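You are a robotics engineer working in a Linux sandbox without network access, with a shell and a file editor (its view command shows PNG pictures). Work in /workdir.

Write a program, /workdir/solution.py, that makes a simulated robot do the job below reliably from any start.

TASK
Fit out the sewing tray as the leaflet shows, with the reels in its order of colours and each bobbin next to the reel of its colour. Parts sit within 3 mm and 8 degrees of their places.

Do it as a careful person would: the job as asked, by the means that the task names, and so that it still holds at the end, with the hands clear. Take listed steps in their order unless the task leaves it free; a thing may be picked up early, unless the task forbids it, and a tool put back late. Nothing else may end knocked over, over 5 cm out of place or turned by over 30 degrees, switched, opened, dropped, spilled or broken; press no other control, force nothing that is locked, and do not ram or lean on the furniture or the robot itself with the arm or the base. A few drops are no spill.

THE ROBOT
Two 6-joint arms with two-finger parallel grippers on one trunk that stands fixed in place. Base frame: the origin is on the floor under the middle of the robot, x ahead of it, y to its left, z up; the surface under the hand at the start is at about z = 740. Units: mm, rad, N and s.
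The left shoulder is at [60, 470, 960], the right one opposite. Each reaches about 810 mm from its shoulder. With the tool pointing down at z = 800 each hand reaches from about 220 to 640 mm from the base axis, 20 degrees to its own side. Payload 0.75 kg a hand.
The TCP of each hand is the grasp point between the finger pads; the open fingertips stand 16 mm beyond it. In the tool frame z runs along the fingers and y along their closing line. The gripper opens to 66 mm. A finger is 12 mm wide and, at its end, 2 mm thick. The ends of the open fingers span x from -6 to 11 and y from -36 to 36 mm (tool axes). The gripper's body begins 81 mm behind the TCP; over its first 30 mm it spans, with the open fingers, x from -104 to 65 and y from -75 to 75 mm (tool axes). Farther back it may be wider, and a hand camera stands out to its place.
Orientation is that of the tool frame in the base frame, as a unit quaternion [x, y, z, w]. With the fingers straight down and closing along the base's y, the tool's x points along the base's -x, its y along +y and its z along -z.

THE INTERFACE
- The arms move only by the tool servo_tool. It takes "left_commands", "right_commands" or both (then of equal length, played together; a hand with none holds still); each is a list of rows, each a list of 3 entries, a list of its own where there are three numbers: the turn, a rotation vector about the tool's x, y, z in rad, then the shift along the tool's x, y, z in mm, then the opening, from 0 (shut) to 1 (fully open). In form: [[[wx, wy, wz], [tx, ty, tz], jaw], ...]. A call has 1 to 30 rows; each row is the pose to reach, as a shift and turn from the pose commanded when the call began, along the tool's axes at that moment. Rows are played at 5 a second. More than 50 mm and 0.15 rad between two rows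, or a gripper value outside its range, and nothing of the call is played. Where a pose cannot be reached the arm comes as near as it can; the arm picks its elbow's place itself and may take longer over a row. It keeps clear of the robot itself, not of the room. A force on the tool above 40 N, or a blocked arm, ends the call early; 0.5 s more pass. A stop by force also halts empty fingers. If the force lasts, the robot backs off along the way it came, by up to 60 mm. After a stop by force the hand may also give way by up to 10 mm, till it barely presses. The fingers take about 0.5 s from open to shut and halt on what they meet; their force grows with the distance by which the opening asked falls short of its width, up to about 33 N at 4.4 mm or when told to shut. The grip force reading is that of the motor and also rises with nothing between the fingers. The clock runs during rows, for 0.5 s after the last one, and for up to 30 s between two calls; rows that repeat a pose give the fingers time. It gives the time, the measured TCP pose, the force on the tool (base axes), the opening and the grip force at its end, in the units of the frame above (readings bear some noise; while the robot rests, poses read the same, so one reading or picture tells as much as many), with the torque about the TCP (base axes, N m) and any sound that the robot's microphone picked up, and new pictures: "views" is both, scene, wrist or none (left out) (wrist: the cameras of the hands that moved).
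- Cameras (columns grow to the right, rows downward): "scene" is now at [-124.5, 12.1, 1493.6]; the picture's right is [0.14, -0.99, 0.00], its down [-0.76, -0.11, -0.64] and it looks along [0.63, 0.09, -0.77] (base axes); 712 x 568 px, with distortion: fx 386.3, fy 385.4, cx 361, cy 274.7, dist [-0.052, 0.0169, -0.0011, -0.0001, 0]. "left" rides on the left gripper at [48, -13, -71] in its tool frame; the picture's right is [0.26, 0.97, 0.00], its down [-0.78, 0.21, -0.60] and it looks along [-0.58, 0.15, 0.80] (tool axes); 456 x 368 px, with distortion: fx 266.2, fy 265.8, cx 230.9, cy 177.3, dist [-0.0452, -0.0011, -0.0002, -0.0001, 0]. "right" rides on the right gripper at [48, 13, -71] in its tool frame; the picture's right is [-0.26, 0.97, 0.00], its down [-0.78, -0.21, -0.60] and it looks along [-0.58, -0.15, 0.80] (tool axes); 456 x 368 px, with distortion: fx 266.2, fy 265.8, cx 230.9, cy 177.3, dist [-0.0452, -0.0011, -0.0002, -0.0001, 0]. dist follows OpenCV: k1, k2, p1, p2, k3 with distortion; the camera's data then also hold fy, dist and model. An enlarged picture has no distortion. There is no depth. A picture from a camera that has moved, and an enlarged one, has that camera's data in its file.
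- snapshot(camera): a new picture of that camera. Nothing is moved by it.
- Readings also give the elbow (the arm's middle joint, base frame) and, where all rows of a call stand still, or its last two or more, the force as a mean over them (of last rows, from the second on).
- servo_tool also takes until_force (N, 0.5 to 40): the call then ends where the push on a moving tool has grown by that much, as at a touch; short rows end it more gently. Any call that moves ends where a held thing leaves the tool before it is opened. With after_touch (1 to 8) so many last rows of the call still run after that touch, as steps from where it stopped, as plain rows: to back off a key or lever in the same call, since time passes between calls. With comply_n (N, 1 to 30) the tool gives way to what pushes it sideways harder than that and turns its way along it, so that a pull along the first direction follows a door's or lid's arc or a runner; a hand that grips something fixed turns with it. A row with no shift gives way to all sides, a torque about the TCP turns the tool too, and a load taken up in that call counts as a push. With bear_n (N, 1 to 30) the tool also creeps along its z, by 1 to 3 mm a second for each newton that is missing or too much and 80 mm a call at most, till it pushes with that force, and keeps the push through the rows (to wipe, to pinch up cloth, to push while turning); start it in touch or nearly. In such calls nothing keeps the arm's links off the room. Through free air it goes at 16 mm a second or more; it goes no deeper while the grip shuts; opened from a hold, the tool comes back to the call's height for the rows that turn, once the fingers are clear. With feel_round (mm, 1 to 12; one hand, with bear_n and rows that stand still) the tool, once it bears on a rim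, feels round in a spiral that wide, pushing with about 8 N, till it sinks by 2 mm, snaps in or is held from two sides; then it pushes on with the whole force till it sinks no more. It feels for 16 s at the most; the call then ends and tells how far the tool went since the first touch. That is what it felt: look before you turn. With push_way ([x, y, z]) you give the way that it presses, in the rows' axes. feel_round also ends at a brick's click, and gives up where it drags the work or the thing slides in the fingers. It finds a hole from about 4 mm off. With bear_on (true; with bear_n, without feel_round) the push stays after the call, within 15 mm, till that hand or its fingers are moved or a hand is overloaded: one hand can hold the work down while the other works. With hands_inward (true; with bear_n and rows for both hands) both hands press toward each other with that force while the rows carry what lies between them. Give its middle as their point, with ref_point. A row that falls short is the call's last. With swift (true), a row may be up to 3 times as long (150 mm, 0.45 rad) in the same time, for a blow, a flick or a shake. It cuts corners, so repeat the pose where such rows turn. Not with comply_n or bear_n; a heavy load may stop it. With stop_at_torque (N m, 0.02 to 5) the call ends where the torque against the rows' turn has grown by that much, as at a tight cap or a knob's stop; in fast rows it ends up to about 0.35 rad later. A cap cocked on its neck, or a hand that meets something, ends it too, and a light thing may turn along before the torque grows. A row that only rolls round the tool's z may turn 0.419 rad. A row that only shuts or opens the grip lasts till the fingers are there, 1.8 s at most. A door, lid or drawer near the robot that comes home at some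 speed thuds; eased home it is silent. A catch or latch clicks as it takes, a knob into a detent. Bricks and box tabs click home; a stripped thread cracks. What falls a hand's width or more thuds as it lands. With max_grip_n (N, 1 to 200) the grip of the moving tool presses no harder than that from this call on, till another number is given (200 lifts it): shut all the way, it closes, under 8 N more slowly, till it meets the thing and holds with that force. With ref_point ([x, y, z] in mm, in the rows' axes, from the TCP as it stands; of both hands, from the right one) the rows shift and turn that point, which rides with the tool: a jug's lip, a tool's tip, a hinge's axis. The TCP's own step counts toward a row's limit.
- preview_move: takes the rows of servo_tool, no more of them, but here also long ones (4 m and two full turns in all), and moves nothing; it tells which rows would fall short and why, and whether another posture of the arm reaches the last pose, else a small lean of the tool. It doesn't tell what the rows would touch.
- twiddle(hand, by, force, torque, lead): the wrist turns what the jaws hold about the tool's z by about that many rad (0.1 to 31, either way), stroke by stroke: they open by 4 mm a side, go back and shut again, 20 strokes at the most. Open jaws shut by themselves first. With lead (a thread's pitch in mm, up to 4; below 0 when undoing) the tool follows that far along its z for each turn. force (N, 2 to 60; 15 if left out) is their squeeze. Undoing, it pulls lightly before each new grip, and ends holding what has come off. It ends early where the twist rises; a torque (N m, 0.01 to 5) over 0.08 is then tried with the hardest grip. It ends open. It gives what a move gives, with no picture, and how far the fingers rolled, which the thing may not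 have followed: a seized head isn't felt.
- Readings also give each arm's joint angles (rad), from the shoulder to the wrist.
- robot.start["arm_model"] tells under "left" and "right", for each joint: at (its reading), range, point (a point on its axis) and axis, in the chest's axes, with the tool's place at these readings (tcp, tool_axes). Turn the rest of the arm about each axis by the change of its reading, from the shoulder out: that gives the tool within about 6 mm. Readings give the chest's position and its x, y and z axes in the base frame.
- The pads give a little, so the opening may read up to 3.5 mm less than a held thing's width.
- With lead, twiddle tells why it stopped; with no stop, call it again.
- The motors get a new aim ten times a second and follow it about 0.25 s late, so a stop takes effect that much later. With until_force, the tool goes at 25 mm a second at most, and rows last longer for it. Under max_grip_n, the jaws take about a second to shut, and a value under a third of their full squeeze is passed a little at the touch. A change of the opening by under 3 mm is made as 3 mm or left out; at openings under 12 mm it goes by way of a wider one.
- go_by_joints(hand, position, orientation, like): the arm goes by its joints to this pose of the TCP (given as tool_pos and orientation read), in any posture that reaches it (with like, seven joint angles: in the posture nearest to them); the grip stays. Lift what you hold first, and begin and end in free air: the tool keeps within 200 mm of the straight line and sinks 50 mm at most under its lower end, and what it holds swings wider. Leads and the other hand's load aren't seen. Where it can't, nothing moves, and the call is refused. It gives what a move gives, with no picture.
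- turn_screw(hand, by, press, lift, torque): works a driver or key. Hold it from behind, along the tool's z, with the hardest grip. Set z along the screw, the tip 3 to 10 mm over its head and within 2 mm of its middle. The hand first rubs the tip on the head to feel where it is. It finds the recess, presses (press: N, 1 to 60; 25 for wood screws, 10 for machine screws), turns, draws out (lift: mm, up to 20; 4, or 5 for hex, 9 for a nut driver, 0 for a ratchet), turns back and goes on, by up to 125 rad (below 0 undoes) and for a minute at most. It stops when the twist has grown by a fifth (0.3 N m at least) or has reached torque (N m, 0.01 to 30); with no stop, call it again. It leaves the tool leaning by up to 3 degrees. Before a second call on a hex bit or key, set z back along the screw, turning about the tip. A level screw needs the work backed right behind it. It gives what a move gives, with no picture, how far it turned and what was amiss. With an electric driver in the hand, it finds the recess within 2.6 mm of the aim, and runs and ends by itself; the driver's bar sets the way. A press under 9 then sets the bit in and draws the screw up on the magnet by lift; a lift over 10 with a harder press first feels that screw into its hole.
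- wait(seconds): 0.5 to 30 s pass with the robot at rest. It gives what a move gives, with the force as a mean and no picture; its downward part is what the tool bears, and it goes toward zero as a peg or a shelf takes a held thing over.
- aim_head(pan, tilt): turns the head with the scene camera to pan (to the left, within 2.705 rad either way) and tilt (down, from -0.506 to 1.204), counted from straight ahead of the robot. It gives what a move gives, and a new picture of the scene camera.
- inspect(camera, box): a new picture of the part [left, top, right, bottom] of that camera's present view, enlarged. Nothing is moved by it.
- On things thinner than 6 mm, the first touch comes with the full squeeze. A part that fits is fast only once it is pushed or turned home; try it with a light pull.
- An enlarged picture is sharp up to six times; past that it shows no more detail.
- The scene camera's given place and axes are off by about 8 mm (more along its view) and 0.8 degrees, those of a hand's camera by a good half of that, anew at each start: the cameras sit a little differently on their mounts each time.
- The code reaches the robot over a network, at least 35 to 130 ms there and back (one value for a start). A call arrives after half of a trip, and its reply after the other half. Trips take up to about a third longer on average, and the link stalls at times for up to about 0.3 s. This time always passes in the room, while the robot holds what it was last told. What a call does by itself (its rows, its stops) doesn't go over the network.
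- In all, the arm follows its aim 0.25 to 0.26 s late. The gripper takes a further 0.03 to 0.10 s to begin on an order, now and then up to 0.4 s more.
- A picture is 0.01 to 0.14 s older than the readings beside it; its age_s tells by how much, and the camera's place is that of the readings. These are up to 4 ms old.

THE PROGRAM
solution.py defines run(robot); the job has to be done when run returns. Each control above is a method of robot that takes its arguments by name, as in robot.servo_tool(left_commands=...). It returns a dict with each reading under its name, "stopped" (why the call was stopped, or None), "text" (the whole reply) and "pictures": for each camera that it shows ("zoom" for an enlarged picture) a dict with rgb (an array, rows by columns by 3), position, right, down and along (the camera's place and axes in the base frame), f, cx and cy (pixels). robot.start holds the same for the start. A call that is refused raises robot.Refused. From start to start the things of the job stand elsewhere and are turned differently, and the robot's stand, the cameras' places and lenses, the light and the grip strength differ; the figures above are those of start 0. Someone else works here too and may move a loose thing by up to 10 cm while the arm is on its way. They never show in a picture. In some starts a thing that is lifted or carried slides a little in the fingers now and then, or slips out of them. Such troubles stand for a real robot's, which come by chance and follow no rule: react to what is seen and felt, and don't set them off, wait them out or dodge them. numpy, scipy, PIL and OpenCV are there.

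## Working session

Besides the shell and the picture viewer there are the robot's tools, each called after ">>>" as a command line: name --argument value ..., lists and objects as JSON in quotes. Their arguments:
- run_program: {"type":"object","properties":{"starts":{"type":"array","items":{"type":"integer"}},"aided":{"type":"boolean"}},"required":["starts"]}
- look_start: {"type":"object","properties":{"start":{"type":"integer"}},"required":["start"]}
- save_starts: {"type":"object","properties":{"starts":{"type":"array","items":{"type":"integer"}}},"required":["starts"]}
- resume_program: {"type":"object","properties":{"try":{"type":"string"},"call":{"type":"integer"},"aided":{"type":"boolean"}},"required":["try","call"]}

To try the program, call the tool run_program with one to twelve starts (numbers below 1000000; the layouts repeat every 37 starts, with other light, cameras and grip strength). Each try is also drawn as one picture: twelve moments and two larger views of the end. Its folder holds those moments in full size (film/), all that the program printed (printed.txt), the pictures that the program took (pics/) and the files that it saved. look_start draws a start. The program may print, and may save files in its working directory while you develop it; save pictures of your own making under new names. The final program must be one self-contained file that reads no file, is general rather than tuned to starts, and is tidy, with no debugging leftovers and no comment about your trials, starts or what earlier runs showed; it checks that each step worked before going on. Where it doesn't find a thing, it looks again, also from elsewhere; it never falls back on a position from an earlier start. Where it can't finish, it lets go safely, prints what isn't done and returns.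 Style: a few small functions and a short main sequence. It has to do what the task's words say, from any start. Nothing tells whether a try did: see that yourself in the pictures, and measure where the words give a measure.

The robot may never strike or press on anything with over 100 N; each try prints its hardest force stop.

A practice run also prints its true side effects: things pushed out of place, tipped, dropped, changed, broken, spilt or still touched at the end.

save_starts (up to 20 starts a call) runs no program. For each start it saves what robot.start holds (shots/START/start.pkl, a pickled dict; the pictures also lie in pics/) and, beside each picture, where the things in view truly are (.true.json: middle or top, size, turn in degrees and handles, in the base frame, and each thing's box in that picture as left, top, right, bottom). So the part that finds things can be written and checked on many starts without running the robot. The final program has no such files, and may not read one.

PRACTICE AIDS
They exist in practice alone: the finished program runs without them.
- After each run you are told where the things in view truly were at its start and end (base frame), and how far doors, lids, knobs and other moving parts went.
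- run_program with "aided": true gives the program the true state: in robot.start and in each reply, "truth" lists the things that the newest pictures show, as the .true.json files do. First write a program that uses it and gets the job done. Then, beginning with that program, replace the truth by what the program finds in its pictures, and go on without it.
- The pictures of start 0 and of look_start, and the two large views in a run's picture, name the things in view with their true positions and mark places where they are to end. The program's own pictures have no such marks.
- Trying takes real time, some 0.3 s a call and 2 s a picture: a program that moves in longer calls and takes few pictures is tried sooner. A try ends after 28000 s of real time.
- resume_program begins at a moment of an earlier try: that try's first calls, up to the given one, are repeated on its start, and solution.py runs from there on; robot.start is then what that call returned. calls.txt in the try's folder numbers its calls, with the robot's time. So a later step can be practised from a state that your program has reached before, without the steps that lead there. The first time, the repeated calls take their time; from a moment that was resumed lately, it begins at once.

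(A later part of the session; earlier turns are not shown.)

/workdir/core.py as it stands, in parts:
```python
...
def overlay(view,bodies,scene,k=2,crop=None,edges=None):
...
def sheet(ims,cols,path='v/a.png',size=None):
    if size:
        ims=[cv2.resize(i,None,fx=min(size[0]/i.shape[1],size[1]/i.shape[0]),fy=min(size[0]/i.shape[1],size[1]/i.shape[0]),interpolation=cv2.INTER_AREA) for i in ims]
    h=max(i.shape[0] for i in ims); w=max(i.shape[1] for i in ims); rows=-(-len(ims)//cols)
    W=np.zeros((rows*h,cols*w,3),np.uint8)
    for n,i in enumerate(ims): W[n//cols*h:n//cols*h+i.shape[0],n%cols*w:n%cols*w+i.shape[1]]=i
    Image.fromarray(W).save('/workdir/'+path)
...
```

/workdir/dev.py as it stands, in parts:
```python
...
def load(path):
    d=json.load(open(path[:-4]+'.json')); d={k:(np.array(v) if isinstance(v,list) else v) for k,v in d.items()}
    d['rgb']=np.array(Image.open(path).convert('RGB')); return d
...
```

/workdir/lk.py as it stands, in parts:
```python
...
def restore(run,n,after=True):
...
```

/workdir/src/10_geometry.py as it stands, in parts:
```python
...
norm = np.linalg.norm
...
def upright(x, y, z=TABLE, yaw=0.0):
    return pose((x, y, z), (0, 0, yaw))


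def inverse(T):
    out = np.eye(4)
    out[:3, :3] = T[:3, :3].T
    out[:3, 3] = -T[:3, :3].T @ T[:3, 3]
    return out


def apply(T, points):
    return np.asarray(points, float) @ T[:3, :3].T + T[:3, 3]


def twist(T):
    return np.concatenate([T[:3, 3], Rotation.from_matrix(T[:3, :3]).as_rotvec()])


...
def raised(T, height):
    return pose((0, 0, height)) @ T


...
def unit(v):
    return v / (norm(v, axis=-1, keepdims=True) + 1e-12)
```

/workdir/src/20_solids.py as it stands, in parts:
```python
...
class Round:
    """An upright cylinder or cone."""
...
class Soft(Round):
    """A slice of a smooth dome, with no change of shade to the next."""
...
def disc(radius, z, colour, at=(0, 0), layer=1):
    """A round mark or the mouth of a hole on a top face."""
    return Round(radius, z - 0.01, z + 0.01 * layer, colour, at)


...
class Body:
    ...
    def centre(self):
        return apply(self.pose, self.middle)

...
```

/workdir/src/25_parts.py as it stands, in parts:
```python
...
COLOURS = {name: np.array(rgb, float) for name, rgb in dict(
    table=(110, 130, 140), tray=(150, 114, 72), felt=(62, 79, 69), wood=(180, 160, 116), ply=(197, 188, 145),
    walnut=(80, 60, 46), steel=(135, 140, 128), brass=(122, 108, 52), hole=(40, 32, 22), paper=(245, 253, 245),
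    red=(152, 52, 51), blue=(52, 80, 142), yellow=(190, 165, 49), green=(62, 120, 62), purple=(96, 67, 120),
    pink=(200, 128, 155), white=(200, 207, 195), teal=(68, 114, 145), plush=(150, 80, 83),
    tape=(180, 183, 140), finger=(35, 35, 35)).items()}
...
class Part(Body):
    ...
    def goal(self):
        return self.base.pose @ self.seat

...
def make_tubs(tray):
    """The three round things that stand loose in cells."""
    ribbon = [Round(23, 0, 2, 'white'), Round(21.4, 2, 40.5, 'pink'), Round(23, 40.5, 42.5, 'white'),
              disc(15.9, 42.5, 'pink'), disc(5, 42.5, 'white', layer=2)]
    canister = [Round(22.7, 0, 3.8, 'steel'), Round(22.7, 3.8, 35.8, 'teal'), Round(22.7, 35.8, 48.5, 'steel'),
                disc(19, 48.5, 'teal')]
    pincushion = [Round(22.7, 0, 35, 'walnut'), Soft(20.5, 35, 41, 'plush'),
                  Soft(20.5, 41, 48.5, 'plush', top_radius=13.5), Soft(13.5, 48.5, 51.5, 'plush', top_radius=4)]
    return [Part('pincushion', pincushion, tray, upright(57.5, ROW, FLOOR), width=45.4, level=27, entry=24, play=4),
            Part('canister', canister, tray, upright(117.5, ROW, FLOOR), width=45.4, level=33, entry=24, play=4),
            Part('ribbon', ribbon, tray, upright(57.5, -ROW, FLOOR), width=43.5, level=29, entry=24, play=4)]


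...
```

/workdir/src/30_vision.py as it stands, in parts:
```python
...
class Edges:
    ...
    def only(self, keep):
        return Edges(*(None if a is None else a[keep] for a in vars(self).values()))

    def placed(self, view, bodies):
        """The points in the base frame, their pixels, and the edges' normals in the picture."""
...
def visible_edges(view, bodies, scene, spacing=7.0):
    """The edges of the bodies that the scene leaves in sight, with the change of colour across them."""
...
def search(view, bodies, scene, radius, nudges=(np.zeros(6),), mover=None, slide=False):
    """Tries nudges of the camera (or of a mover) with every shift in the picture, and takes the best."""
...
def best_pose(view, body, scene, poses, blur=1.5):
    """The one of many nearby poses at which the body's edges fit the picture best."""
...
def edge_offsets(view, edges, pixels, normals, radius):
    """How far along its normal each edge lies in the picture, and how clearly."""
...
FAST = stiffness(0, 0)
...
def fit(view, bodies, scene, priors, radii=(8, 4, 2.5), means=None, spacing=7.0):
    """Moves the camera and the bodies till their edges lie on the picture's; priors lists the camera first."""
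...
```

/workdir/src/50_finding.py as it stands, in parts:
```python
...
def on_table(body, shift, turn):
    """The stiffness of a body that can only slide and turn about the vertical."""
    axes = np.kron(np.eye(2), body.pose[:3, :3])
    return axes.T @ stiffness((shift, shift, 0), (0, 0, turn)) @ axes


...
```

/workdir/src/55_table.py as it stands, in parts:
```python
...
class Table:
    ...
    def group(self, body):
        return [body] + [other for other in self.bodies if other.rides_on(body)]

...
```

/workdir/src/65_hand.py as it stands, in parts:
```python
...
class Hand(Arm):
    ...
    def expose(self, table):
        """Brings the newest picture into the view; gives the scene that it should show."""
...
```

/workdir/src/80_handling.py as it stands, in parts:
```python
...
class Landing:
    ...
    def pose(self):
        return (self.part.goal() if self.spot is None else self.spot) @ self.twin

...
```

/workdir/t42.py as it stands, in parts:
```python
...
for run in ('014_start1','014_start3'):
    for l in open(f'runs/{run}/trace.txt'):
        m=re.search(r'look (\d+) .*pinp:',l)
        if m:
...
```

View /workdir/v/a.png

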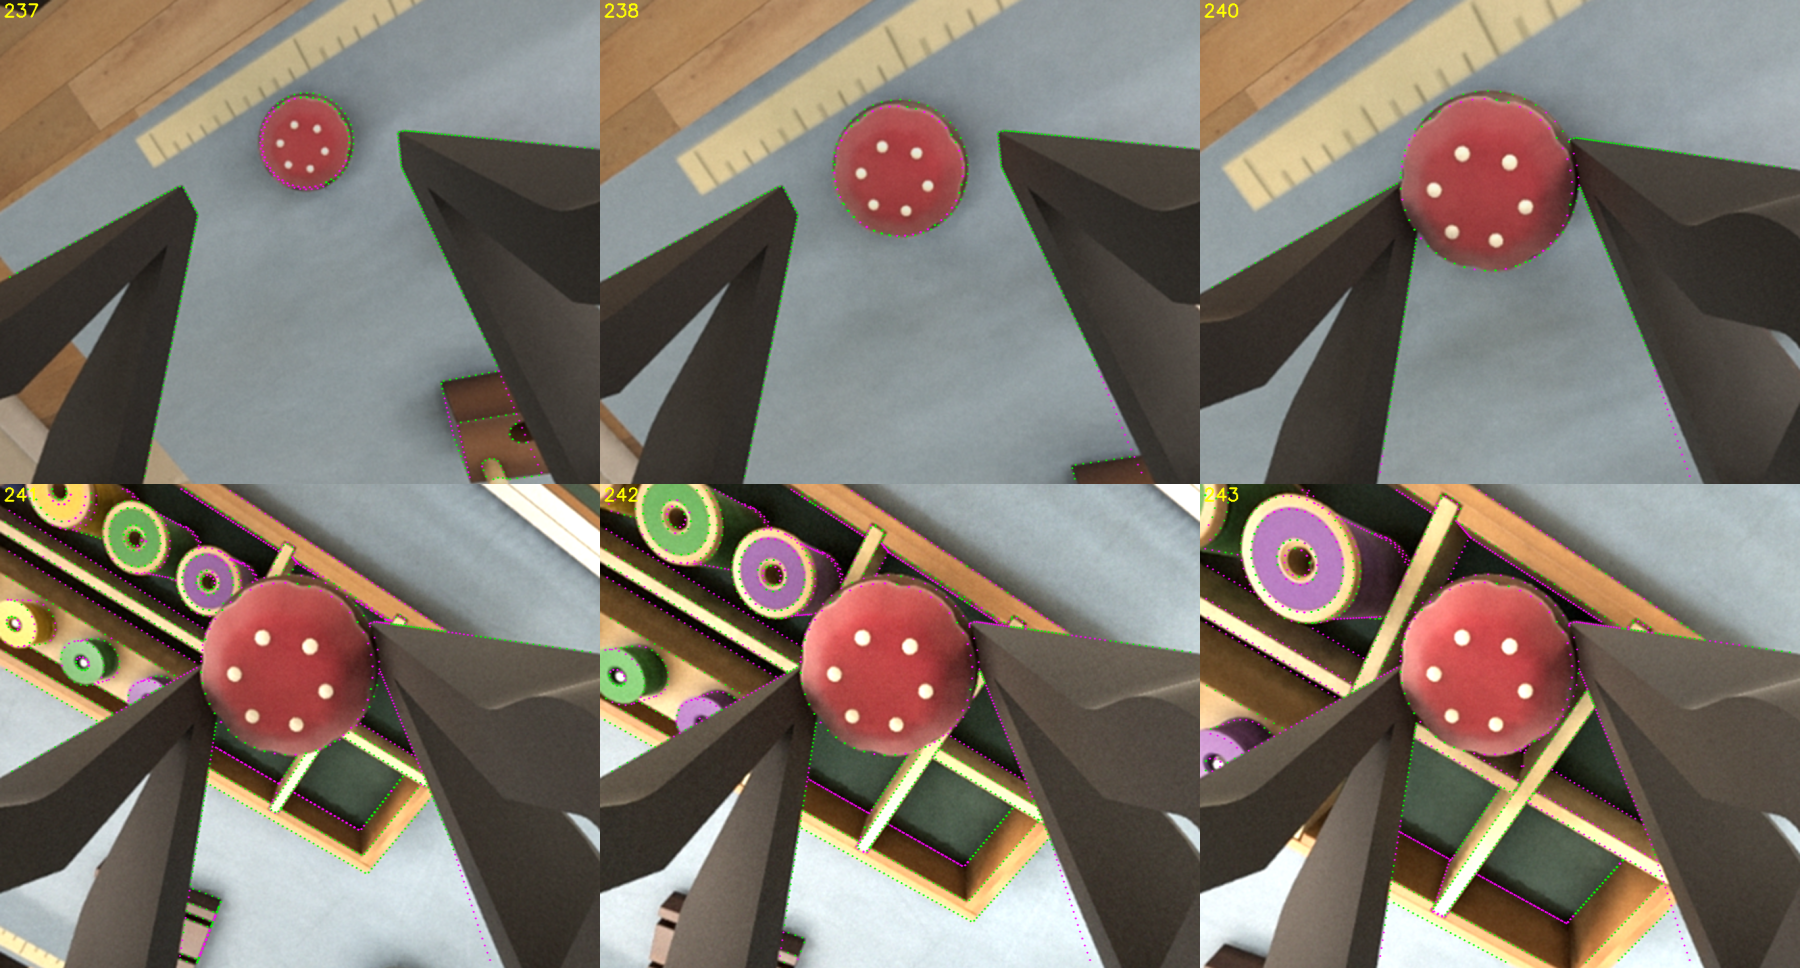

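```bash
cd /workdir; export OMP_NUM_THREADS=1; cat > t47.py <<'E'
from lk import *
import re
cases=[]
for run,ns in [(f'017_start{s}',None) for s in (0,2,4,5,6,8,11)]:
    L=open(f'runs/{run}/trace.txt').read().split('\n')
    i=next(i for i,l in enumerate(L) if 'RELEASED pincushion' in l and (run[-1] not in '25') or ('RELEASED pincushion -0.2 -4.4' in l)) if run[-1]!='2' else None
    if i is None: continue
    ns=[int(re.search(r'look (\d+)',l).group(1)) for l in L[i-5:i+40] if '  look' in l and 'pinp' in l and 'trat' in l][:6]
    for n in ns:
        h,T=restore(run,n); p=next(p for p in T.parts if p.name=='pincushion')
        if h.held is p or not p.carrier: continue
        sc=h.expose(T); cases.append((run,n,h,T,p,sc)); p.pose=raised(p.goal(),0.6)
print(len(cases))
def shape(rr,zp,rp,hp,r1,z1,r2,z2,z3):
    return [Round(22.7,0,35,'walnut'),Soft(r1,35,z1,'plush'),Soft(r1,z1,z2,'plush',top_radius=r2),Soft(r2,z2,z3,'plush',top_radius=4)]+[Round(rp,zp-hp,zp+hp,'paper',(rr*np.cos(a),rr*np.sin(a))) for a in np.arange(6)*np.pi/3]
x=[10,49.5,1.55,1.0,21,41,13.5,47,49.5]
for run,n,h,T,p,sc in cases:
    p.solids=shape(*x); p.high=p.high.copy(); p.high[2]=55
    P=p.pose@np.array([upright(a,b,0,y) for a in np.arange(-5,5.1,.7) for b in np.arange(-5,5.1,.7) for y in np.arange(8)*np.pi/24])
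    p.pose=best_pose(h.view,p,sc,P); r=fit(h.view,[p],sc,[FAST,on_table(p,3,0.1)],(4,2.5))
    print(run,n,'%.2f'%r.support[0],twist(inverse(p.goal())@p.pose)[[0,1,5]],'d %.0f'%norm(p.centre()-h.view.pose[:3,3]))
def score(solids):
    o=[]
    for run,n,h,T,p,sc in cases:
        p.solids=solids; r=fit(h.view,[p],sc,[FAST,on_table(p,3,0.1)],(2.5,))
        e=visible_edges(h.view,[p],sc); w,px,nn=e.placed(h.view,[p]); off,cl=edge_offsets(h.view,e,px,nn,2.5)
        o.append((e.weight*cl/(1+(off/0.7)**2)).sum()/e.weight.sum())
    return np.mean(o)
best=score(shape(*x)); print(best); t0=time.time()
for it in range(3):
  for i,d in ((0,.2),(1,.7),(2,.1),(3,.2),(4,.3),(5,1.2),(6,1.5),(7,1),(8,1)):
    for s in (1,-1):
        while time.time()-t0<400:
            y=list(x); y[i]=round(y[i]+s*d,2)
            if not 35<y[5]<y[7]<y[8] or y[3]<.2: break
            sc_=score(shape(*y))
            if sc_>best+0.002: x,best=y,sc_; print(x,'%.3f'%best)
            else: break
score(shape(*x))
sheet([overlay(h.view,[p],sc,4,'auto') for run,n,h,T,p,sc in cases[::max(1,len(cases)//12)][:12]],4,size=(400,400))
E
timeout 570 python3 t47.py
```

```text
36
017_start0 258 0.28 [-3.61  3.4  -0.05] d 102
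017_start0 259 0.60 [-1.4   2.21  0.81] d 179
017_start0 264 0.67 [-0.73  0.55  0.82] d 188
017_start0 265 0.57 [-0.98  0.53  0.82] d 151
017_start0 266 0.43 [-0.99  0.44  0.81] d 121
017_start0 267 0.43 [-0.87  0.4   0.82] d 118
017_start4 163 0.41 [-3.88  4.14  0.13] d 96
017_start4 164 0.59 [-3.53  3.77  0.14] d 174
017_start4 165 0.58 [-3.6   3.81  0.14] d 179
017_start4 166 0.48 [-3.57  3.64  0.14] d 114
017_start4 167 0.44 [-4.19  4.2   0.14] d 95
017_start4 168 0.40 [-4.61  6.25  0.19] d 94
017_start5 184 0.64 [-1.86  2.56  0.05] d 103
017_start5 185 0.95 [-1.85  2.58  0.05] d 178
017_start5 186 0.92 [-1.86  2.67  0.05] d 171
017_start5 187 0.76 [-1.82  2.58  0.05] d 133
017_start5 188 0.64 [-1.88  2.59  0.05] d 105
017_start5 189 0.62 [-2.09  2.54  0.05] d 104
017_start6 187 0.37 [-4.71  4.53 -0.03] d 99
017_start6 188 0.59 [-2.99  3.23  0.85] d 173
017_start6 189 0.58 [-3.06  3.41  0.84] d 177
017_start6 190 0.55 [-3.09  3.24  0.85] d 119
017_start6 191 0.40 [-4.88  4.87 -0.01] d 98
017_start6 192 0.32 [-4.32  5.47 -0.03] d 98
017_start8 192 0.49 [-1.47  2.32  0.17] d 97
017_start8 193 0.69 [-1.48  2.36  0.17] d 171
017_start8 194 0.82 [-1.44  2.36  0.18] d 172
017_start8 195 0.67 [-1.43  2.36  0.18] d 131
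017_start8 196 0.55 [-1.44  2.39  0.17] d 99
017_start8 197 0.59 [-1.7   2.22  0.17] d 99
017_start11 250 0.56 [ 1.71 -2.81  0.75] d 91
017_start11 251 0.82 [ 1.73 -3.19  0.75] d 159
017_start11 252 0.59 [ 2.96 -4.05  0.73] d 175
017_start11 253 0.51 [ 2.52 -3.74  0.75] d 119
017_start11 254 0.47 [ 2.73 -4.08  0.75] d 99
017_start11 255 0.47 [ 2.69 -6.    0.76] d 99
0.48822107244739055
[10, 49.5, 1.55, 0.8, 21, 41, 13.5, 47, 49.5] 0.503
[10, 49.5, 1.55, 0.6, 21, 41, 13.5, 47, 49.5] 0.511
[10, 49.5, 1.55, 0.6, 21.3, 41, 13.5, 47, 49.5] 0.520
[10, 49.5, 1.55, 0.6, 21.6, 41, 13.5, 47, 49.5] 0.526
[10, 49.5, 1.55, 0.6, 21.6, 41, 15.0, 47, 49.5] 0.533
[10.2, 49.5, 1.55, 0.6, 21.6, 41, 15.0, 47, 49.5] 0.566
[10.2, 49.5, 1.55, 0.4, 21.6, 41, 15.0, 47, 49.5] 0.570
[10.2, 49.5, 1.55, 0.2, 21.6, 41, 15.0, 47, 49.5] 0.623
[10.2, 49.5, 1.55, 0.2, 21.6, 39.8, 15.0, 47, 49.5] 0.631
[10.2, 49.5, 1.55, 0.2, 21.9, 39.8, 15.0, 47, 49.5] 0.638
```

View /workdir/v/a.png

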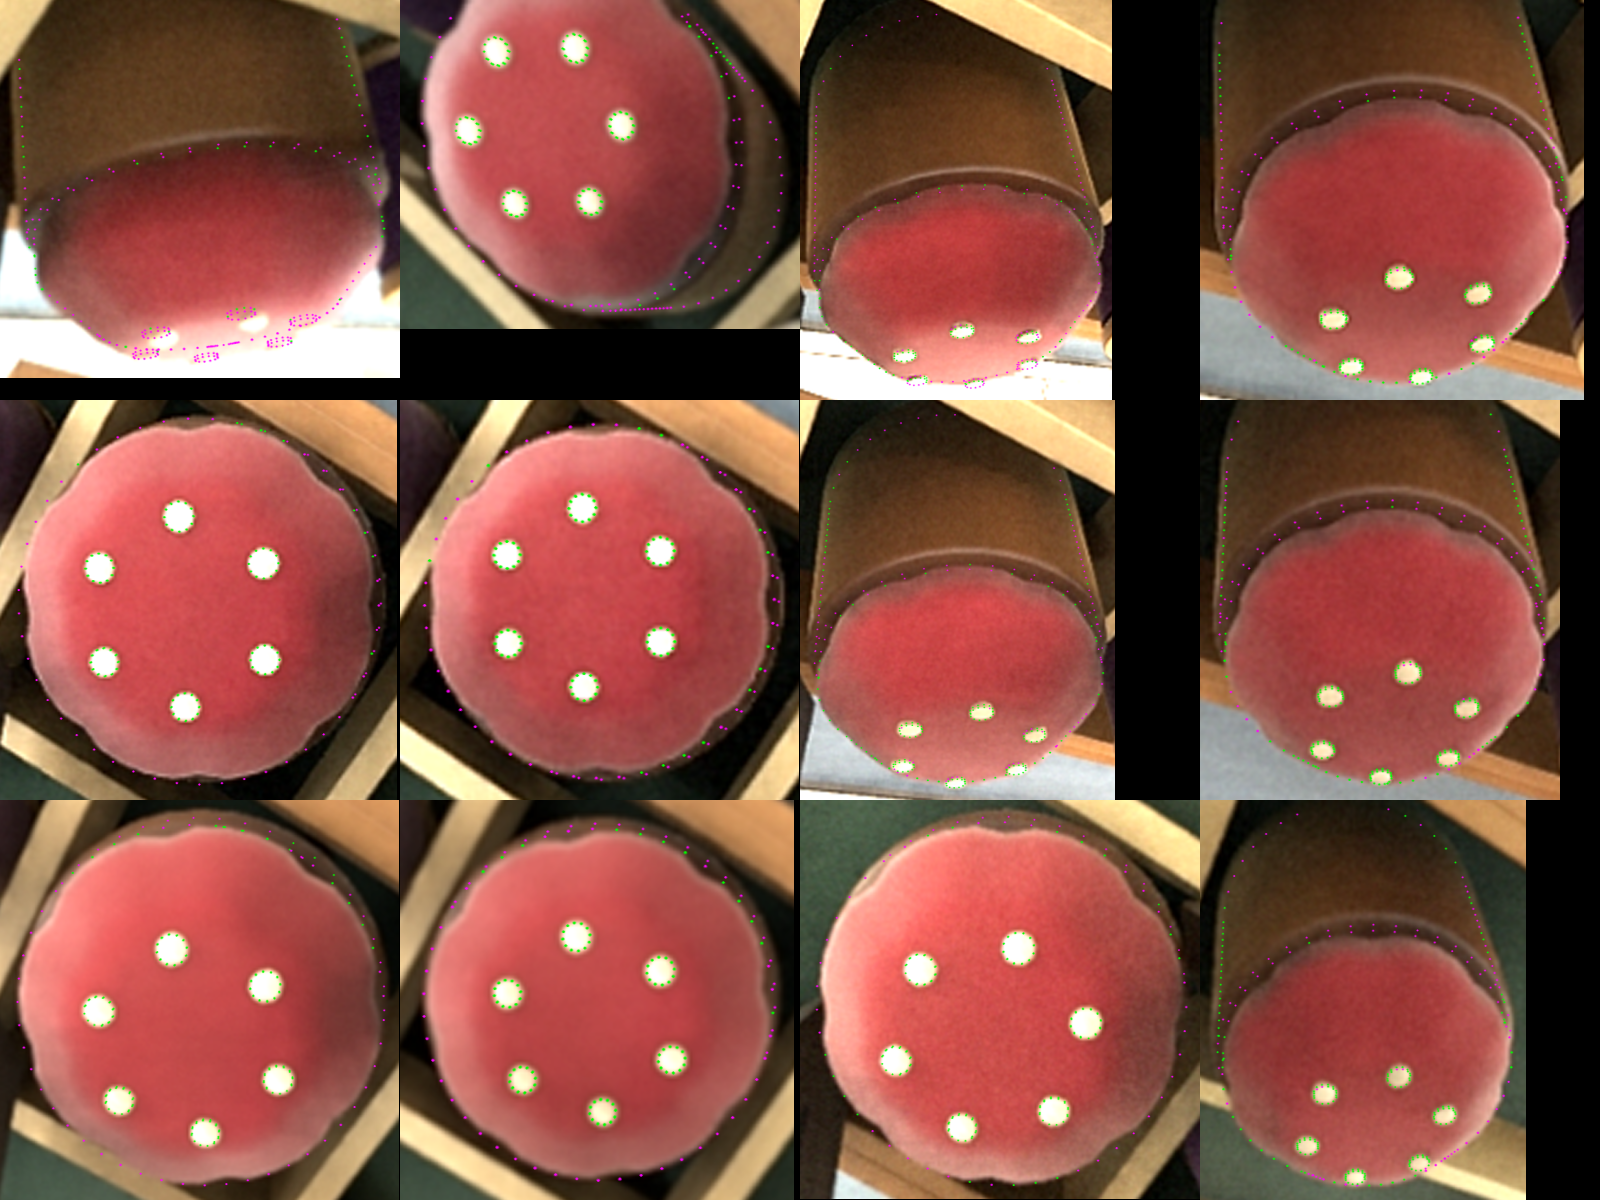

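```bash
cd /workdir; export OMP_NUM_THREADS=1; cat > t48.py <<'E'
from lk import *
def pins(zp,rr=10.2): return [Round(1.55,zp-.2,zp+.2,'paper',(rr*np.cos(a),rr*np.sin(a))) for a in np.arange(6)*np.pi/3]
for run,ns in (('017_start0',(259,264,266)),('017_start4',(163,164,165,166)),('017_start5',(184,185,187,188)),('017_start6',(188,189,190)),('017_start8',(192,193,194,196)),('017_start11',(250,251))):
    A=np.zeros((3,3)); b=np.zeros(3); R=[]
    for n in ns:
        h,T=restore(run,n); p=next(p for p in T.parts if p.name=='pincushion'); sc=h.expose(T); p.pose=p.goal()
        p.solids=[Round(22.7,0,35,'walnut'),Soft(21,35,41,'plush'),Soft(21,41,47,'plush',top_radius=15),Soft(15,47,49.2,'plush',top_radius=11)]+pins(49.5)
        P=p.pose@np.array([upright(a,b_,0,y) for a in np.arange(-7,7.1,.7) for b_ in np.arange(-7,7.1,.7) for y in np.arange(8)*np.pi/24])
        p.pose=best_pose(h.view,p,sc,P); r=fit(h.view,[p],sc,[FAST,on_table(p,3,0.1)],(4,2.5))
        c=apply(inverse(p.goal()),apply(p.pose,(0,0,49.5))); e=apply(inverse(p.goal()),h.view.pose[:3,3]); d=unit(c-e)
        M=np.eye(3)-np.outer(d,d); A+=M; b+=M@e; R.append(np.degrees(np.arccos(-d[2])).round())
    t=[t for t in pickle.load(open(f'runs/{run}/look{n:03d}.pkl','rb'))[0]['truth'] if t['name'] in('pincushion','sewing tray')]
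    Tt=upright(*t[0]['centre'][:2],740,np.radians(t[0]['yaw']))
    print(run,R,np.linalg.solve(A,b),'true',apply(inverse(Tt),t[1]['centre'])[:2]-(57.5,30),t[1]['size'],t[1]['foot_top_z'],t[1]['tilt'])
E
python3 t48.py
```

```text
017_start0 [np.float64(56.0), np.float64(19.0), np.float64(32.0)] [-0.34  0.74 52.13] true [0.05 1.  ] [46.0, 46.0, 51.0] [748.0, 799.0] 0
017_start4 [np.float64(67.0), np.float64(49.0), np.float64(52.0), np.float64(53.0)] [-3.2   3.33 51.35] true [-2.15  2.94] [46.0, 46.0, 51.0] [748.0, 799.0] 0
017_start5 [np.float64(9.0), np.float64(5.0), np.float64(9.0), np.float64(12.0)] [-1.84  2.59 51.4 ] true [-1.88  3.28] [46.0, 46.0, 51.0] [748.0, 799.0] 0
017_start6 [np.float64(43.0), np.float64(47.0), np.float64(49.0)] [-3.27  3.6  50.54] true [-3.07  1.87] [46.0, 46.0, 51.0] [748.0, 799.0] 0
017_start8 [np.float64(18.0), np.float64(10.0), np.float64(7.0), np.float64(14.0)] [-1.46  2.34 50.92] true [-1.13  2.37] [46.0, 46.0, 51.0] [748.0, 799.0] 0
017_start11 [np.float64(17.0), np.float64(9.0)] [ 1.83 -3.52 53.24] true [ 1.75 -2.99] [46.0, 46.0, 51.0] [748.0, 799.0] 0
```

```bash
cd /workdir; export OMP_NUM_THREADS=1; python3 - <<'E'
s=open('t47.py').read()
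s=s[:s.index("def shape(")]+'''
def shape(rb,zb,r0,r1,z1,r2,z2,r3):
    return [Round(rb,0,zb,'walnut'),Soft(r0,zb,z1,'plush',top_radius=r1),Soft(r1,z1,z2,'plush',top_radius=r2),Soft(r2,z2,50.5,'plush',top_radius=r3)]+[disc(1.55,50.7,'paper',(10*np.cos(a),10*np.sin(a))) for a in np.arange(6)*np.pi/3]
x=[22.7,35,20.5,21,42,17,47.5,11]
for run,n,h,T,p,sc in cases:
    p.solids=shape(*x); p.high=p.high.copy(); p.high[2]=55
    P=p.pose@np.array([upright(a,b,0,y) for a in np.arange(-5,5.1,.7) for b in np.arange(-5,5.1,.7) for y in np.arange(8)*np.pi/24])
    p.pose=best_pose(h.view,p,sc,P); r=fit(h.view,[p],sc,[FAST,on_table(p,3,0.1)],(4,2.5))
def score(solids):
    o=[]
    for run,n,h,T,p,sc in cases:
        p.solids=solids
        e=visible_edges(h.view,[p],sc); e=e.only(e.points[:,2]<50.6); w,px,nn=e.placed(h.view,[p]); off,cl=edge_offsets(h.view,e,px,nn,3)
        o.append((e.weight*cl/(1+(off/1.0)**2)).sum()/e.weight.sum())
    return np.mean(o)
best=score(shape(*x)); print(best); t0=time.time()
for it in range(4):
  for i,d in ((0,.3),(1,.7),(2,.5),(3,.3),(4,1),(5,1),(6,.7),(7,1.5)):
    for s in (1,-1):
        while time.time()-t0<400:
            y=list(x); y[i]=round(y[i]+s*d,2)
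            if not y[1]<y[4]<y[6]<50.4: break
            sc_=score(shape(*y))
            if sc_>best+0.002: x,best=y,sc_; print(x,'%.3f'%best)
            else: break
for c in ((150,80,83),(160,95,97),(170,105,105),(145,70,72)):
    COLOURS['plush']=np.array(c,float); print(c,score(shape(*x)))
COLOURS['plush']=np.array((150,80,83),float); score(shape(*x))
sheet([overlay(h.view,[p],sc,4,'auto') for run,n,h,T,p,sc in cases[::max(1,len(cases)//12)][:12]],4,size=(330,330))
'''
open('t47.py','w').write(s)
E
timeout 570 python3 t47.py
```

```text
36
0.28532091289785355
[23.0, 35, 20.5, 21, 42, 17, 47.5, 11] 0.303
[23.3, 35, 20.5, 21, 42, 17, 47.5, 11] 0.305
[23.6, 35, 20.5, 21, 42, 17, 47.5, 11] 0.316
[23.9, 35, 20.5, 21, 42, 17, 47.5, 11] 0.333
[24.2, 35, 20.5, 21, 42, 17, 47.5, 11] 0.342
[24.5, 35, 20.5, 21, 42, 17, 47.5, 11] 0.356
[24.5, 35, 20.5, 21, 42, 16, 47.5, 11] 0.392
[24.5, 35, 20.5, 21, 42, 15, 47.5, 11] 0.395
[24.5, 35, 20.5, 21, 42, 15, 48.2, 11] 0.401
(150, 80, 83) 0.4012318859326666
(160, 95, 97) 0.4250154458097083
(170, 105, 105) 0.4311220862395555
(145, 70, 72) 0.28859157440727146
```

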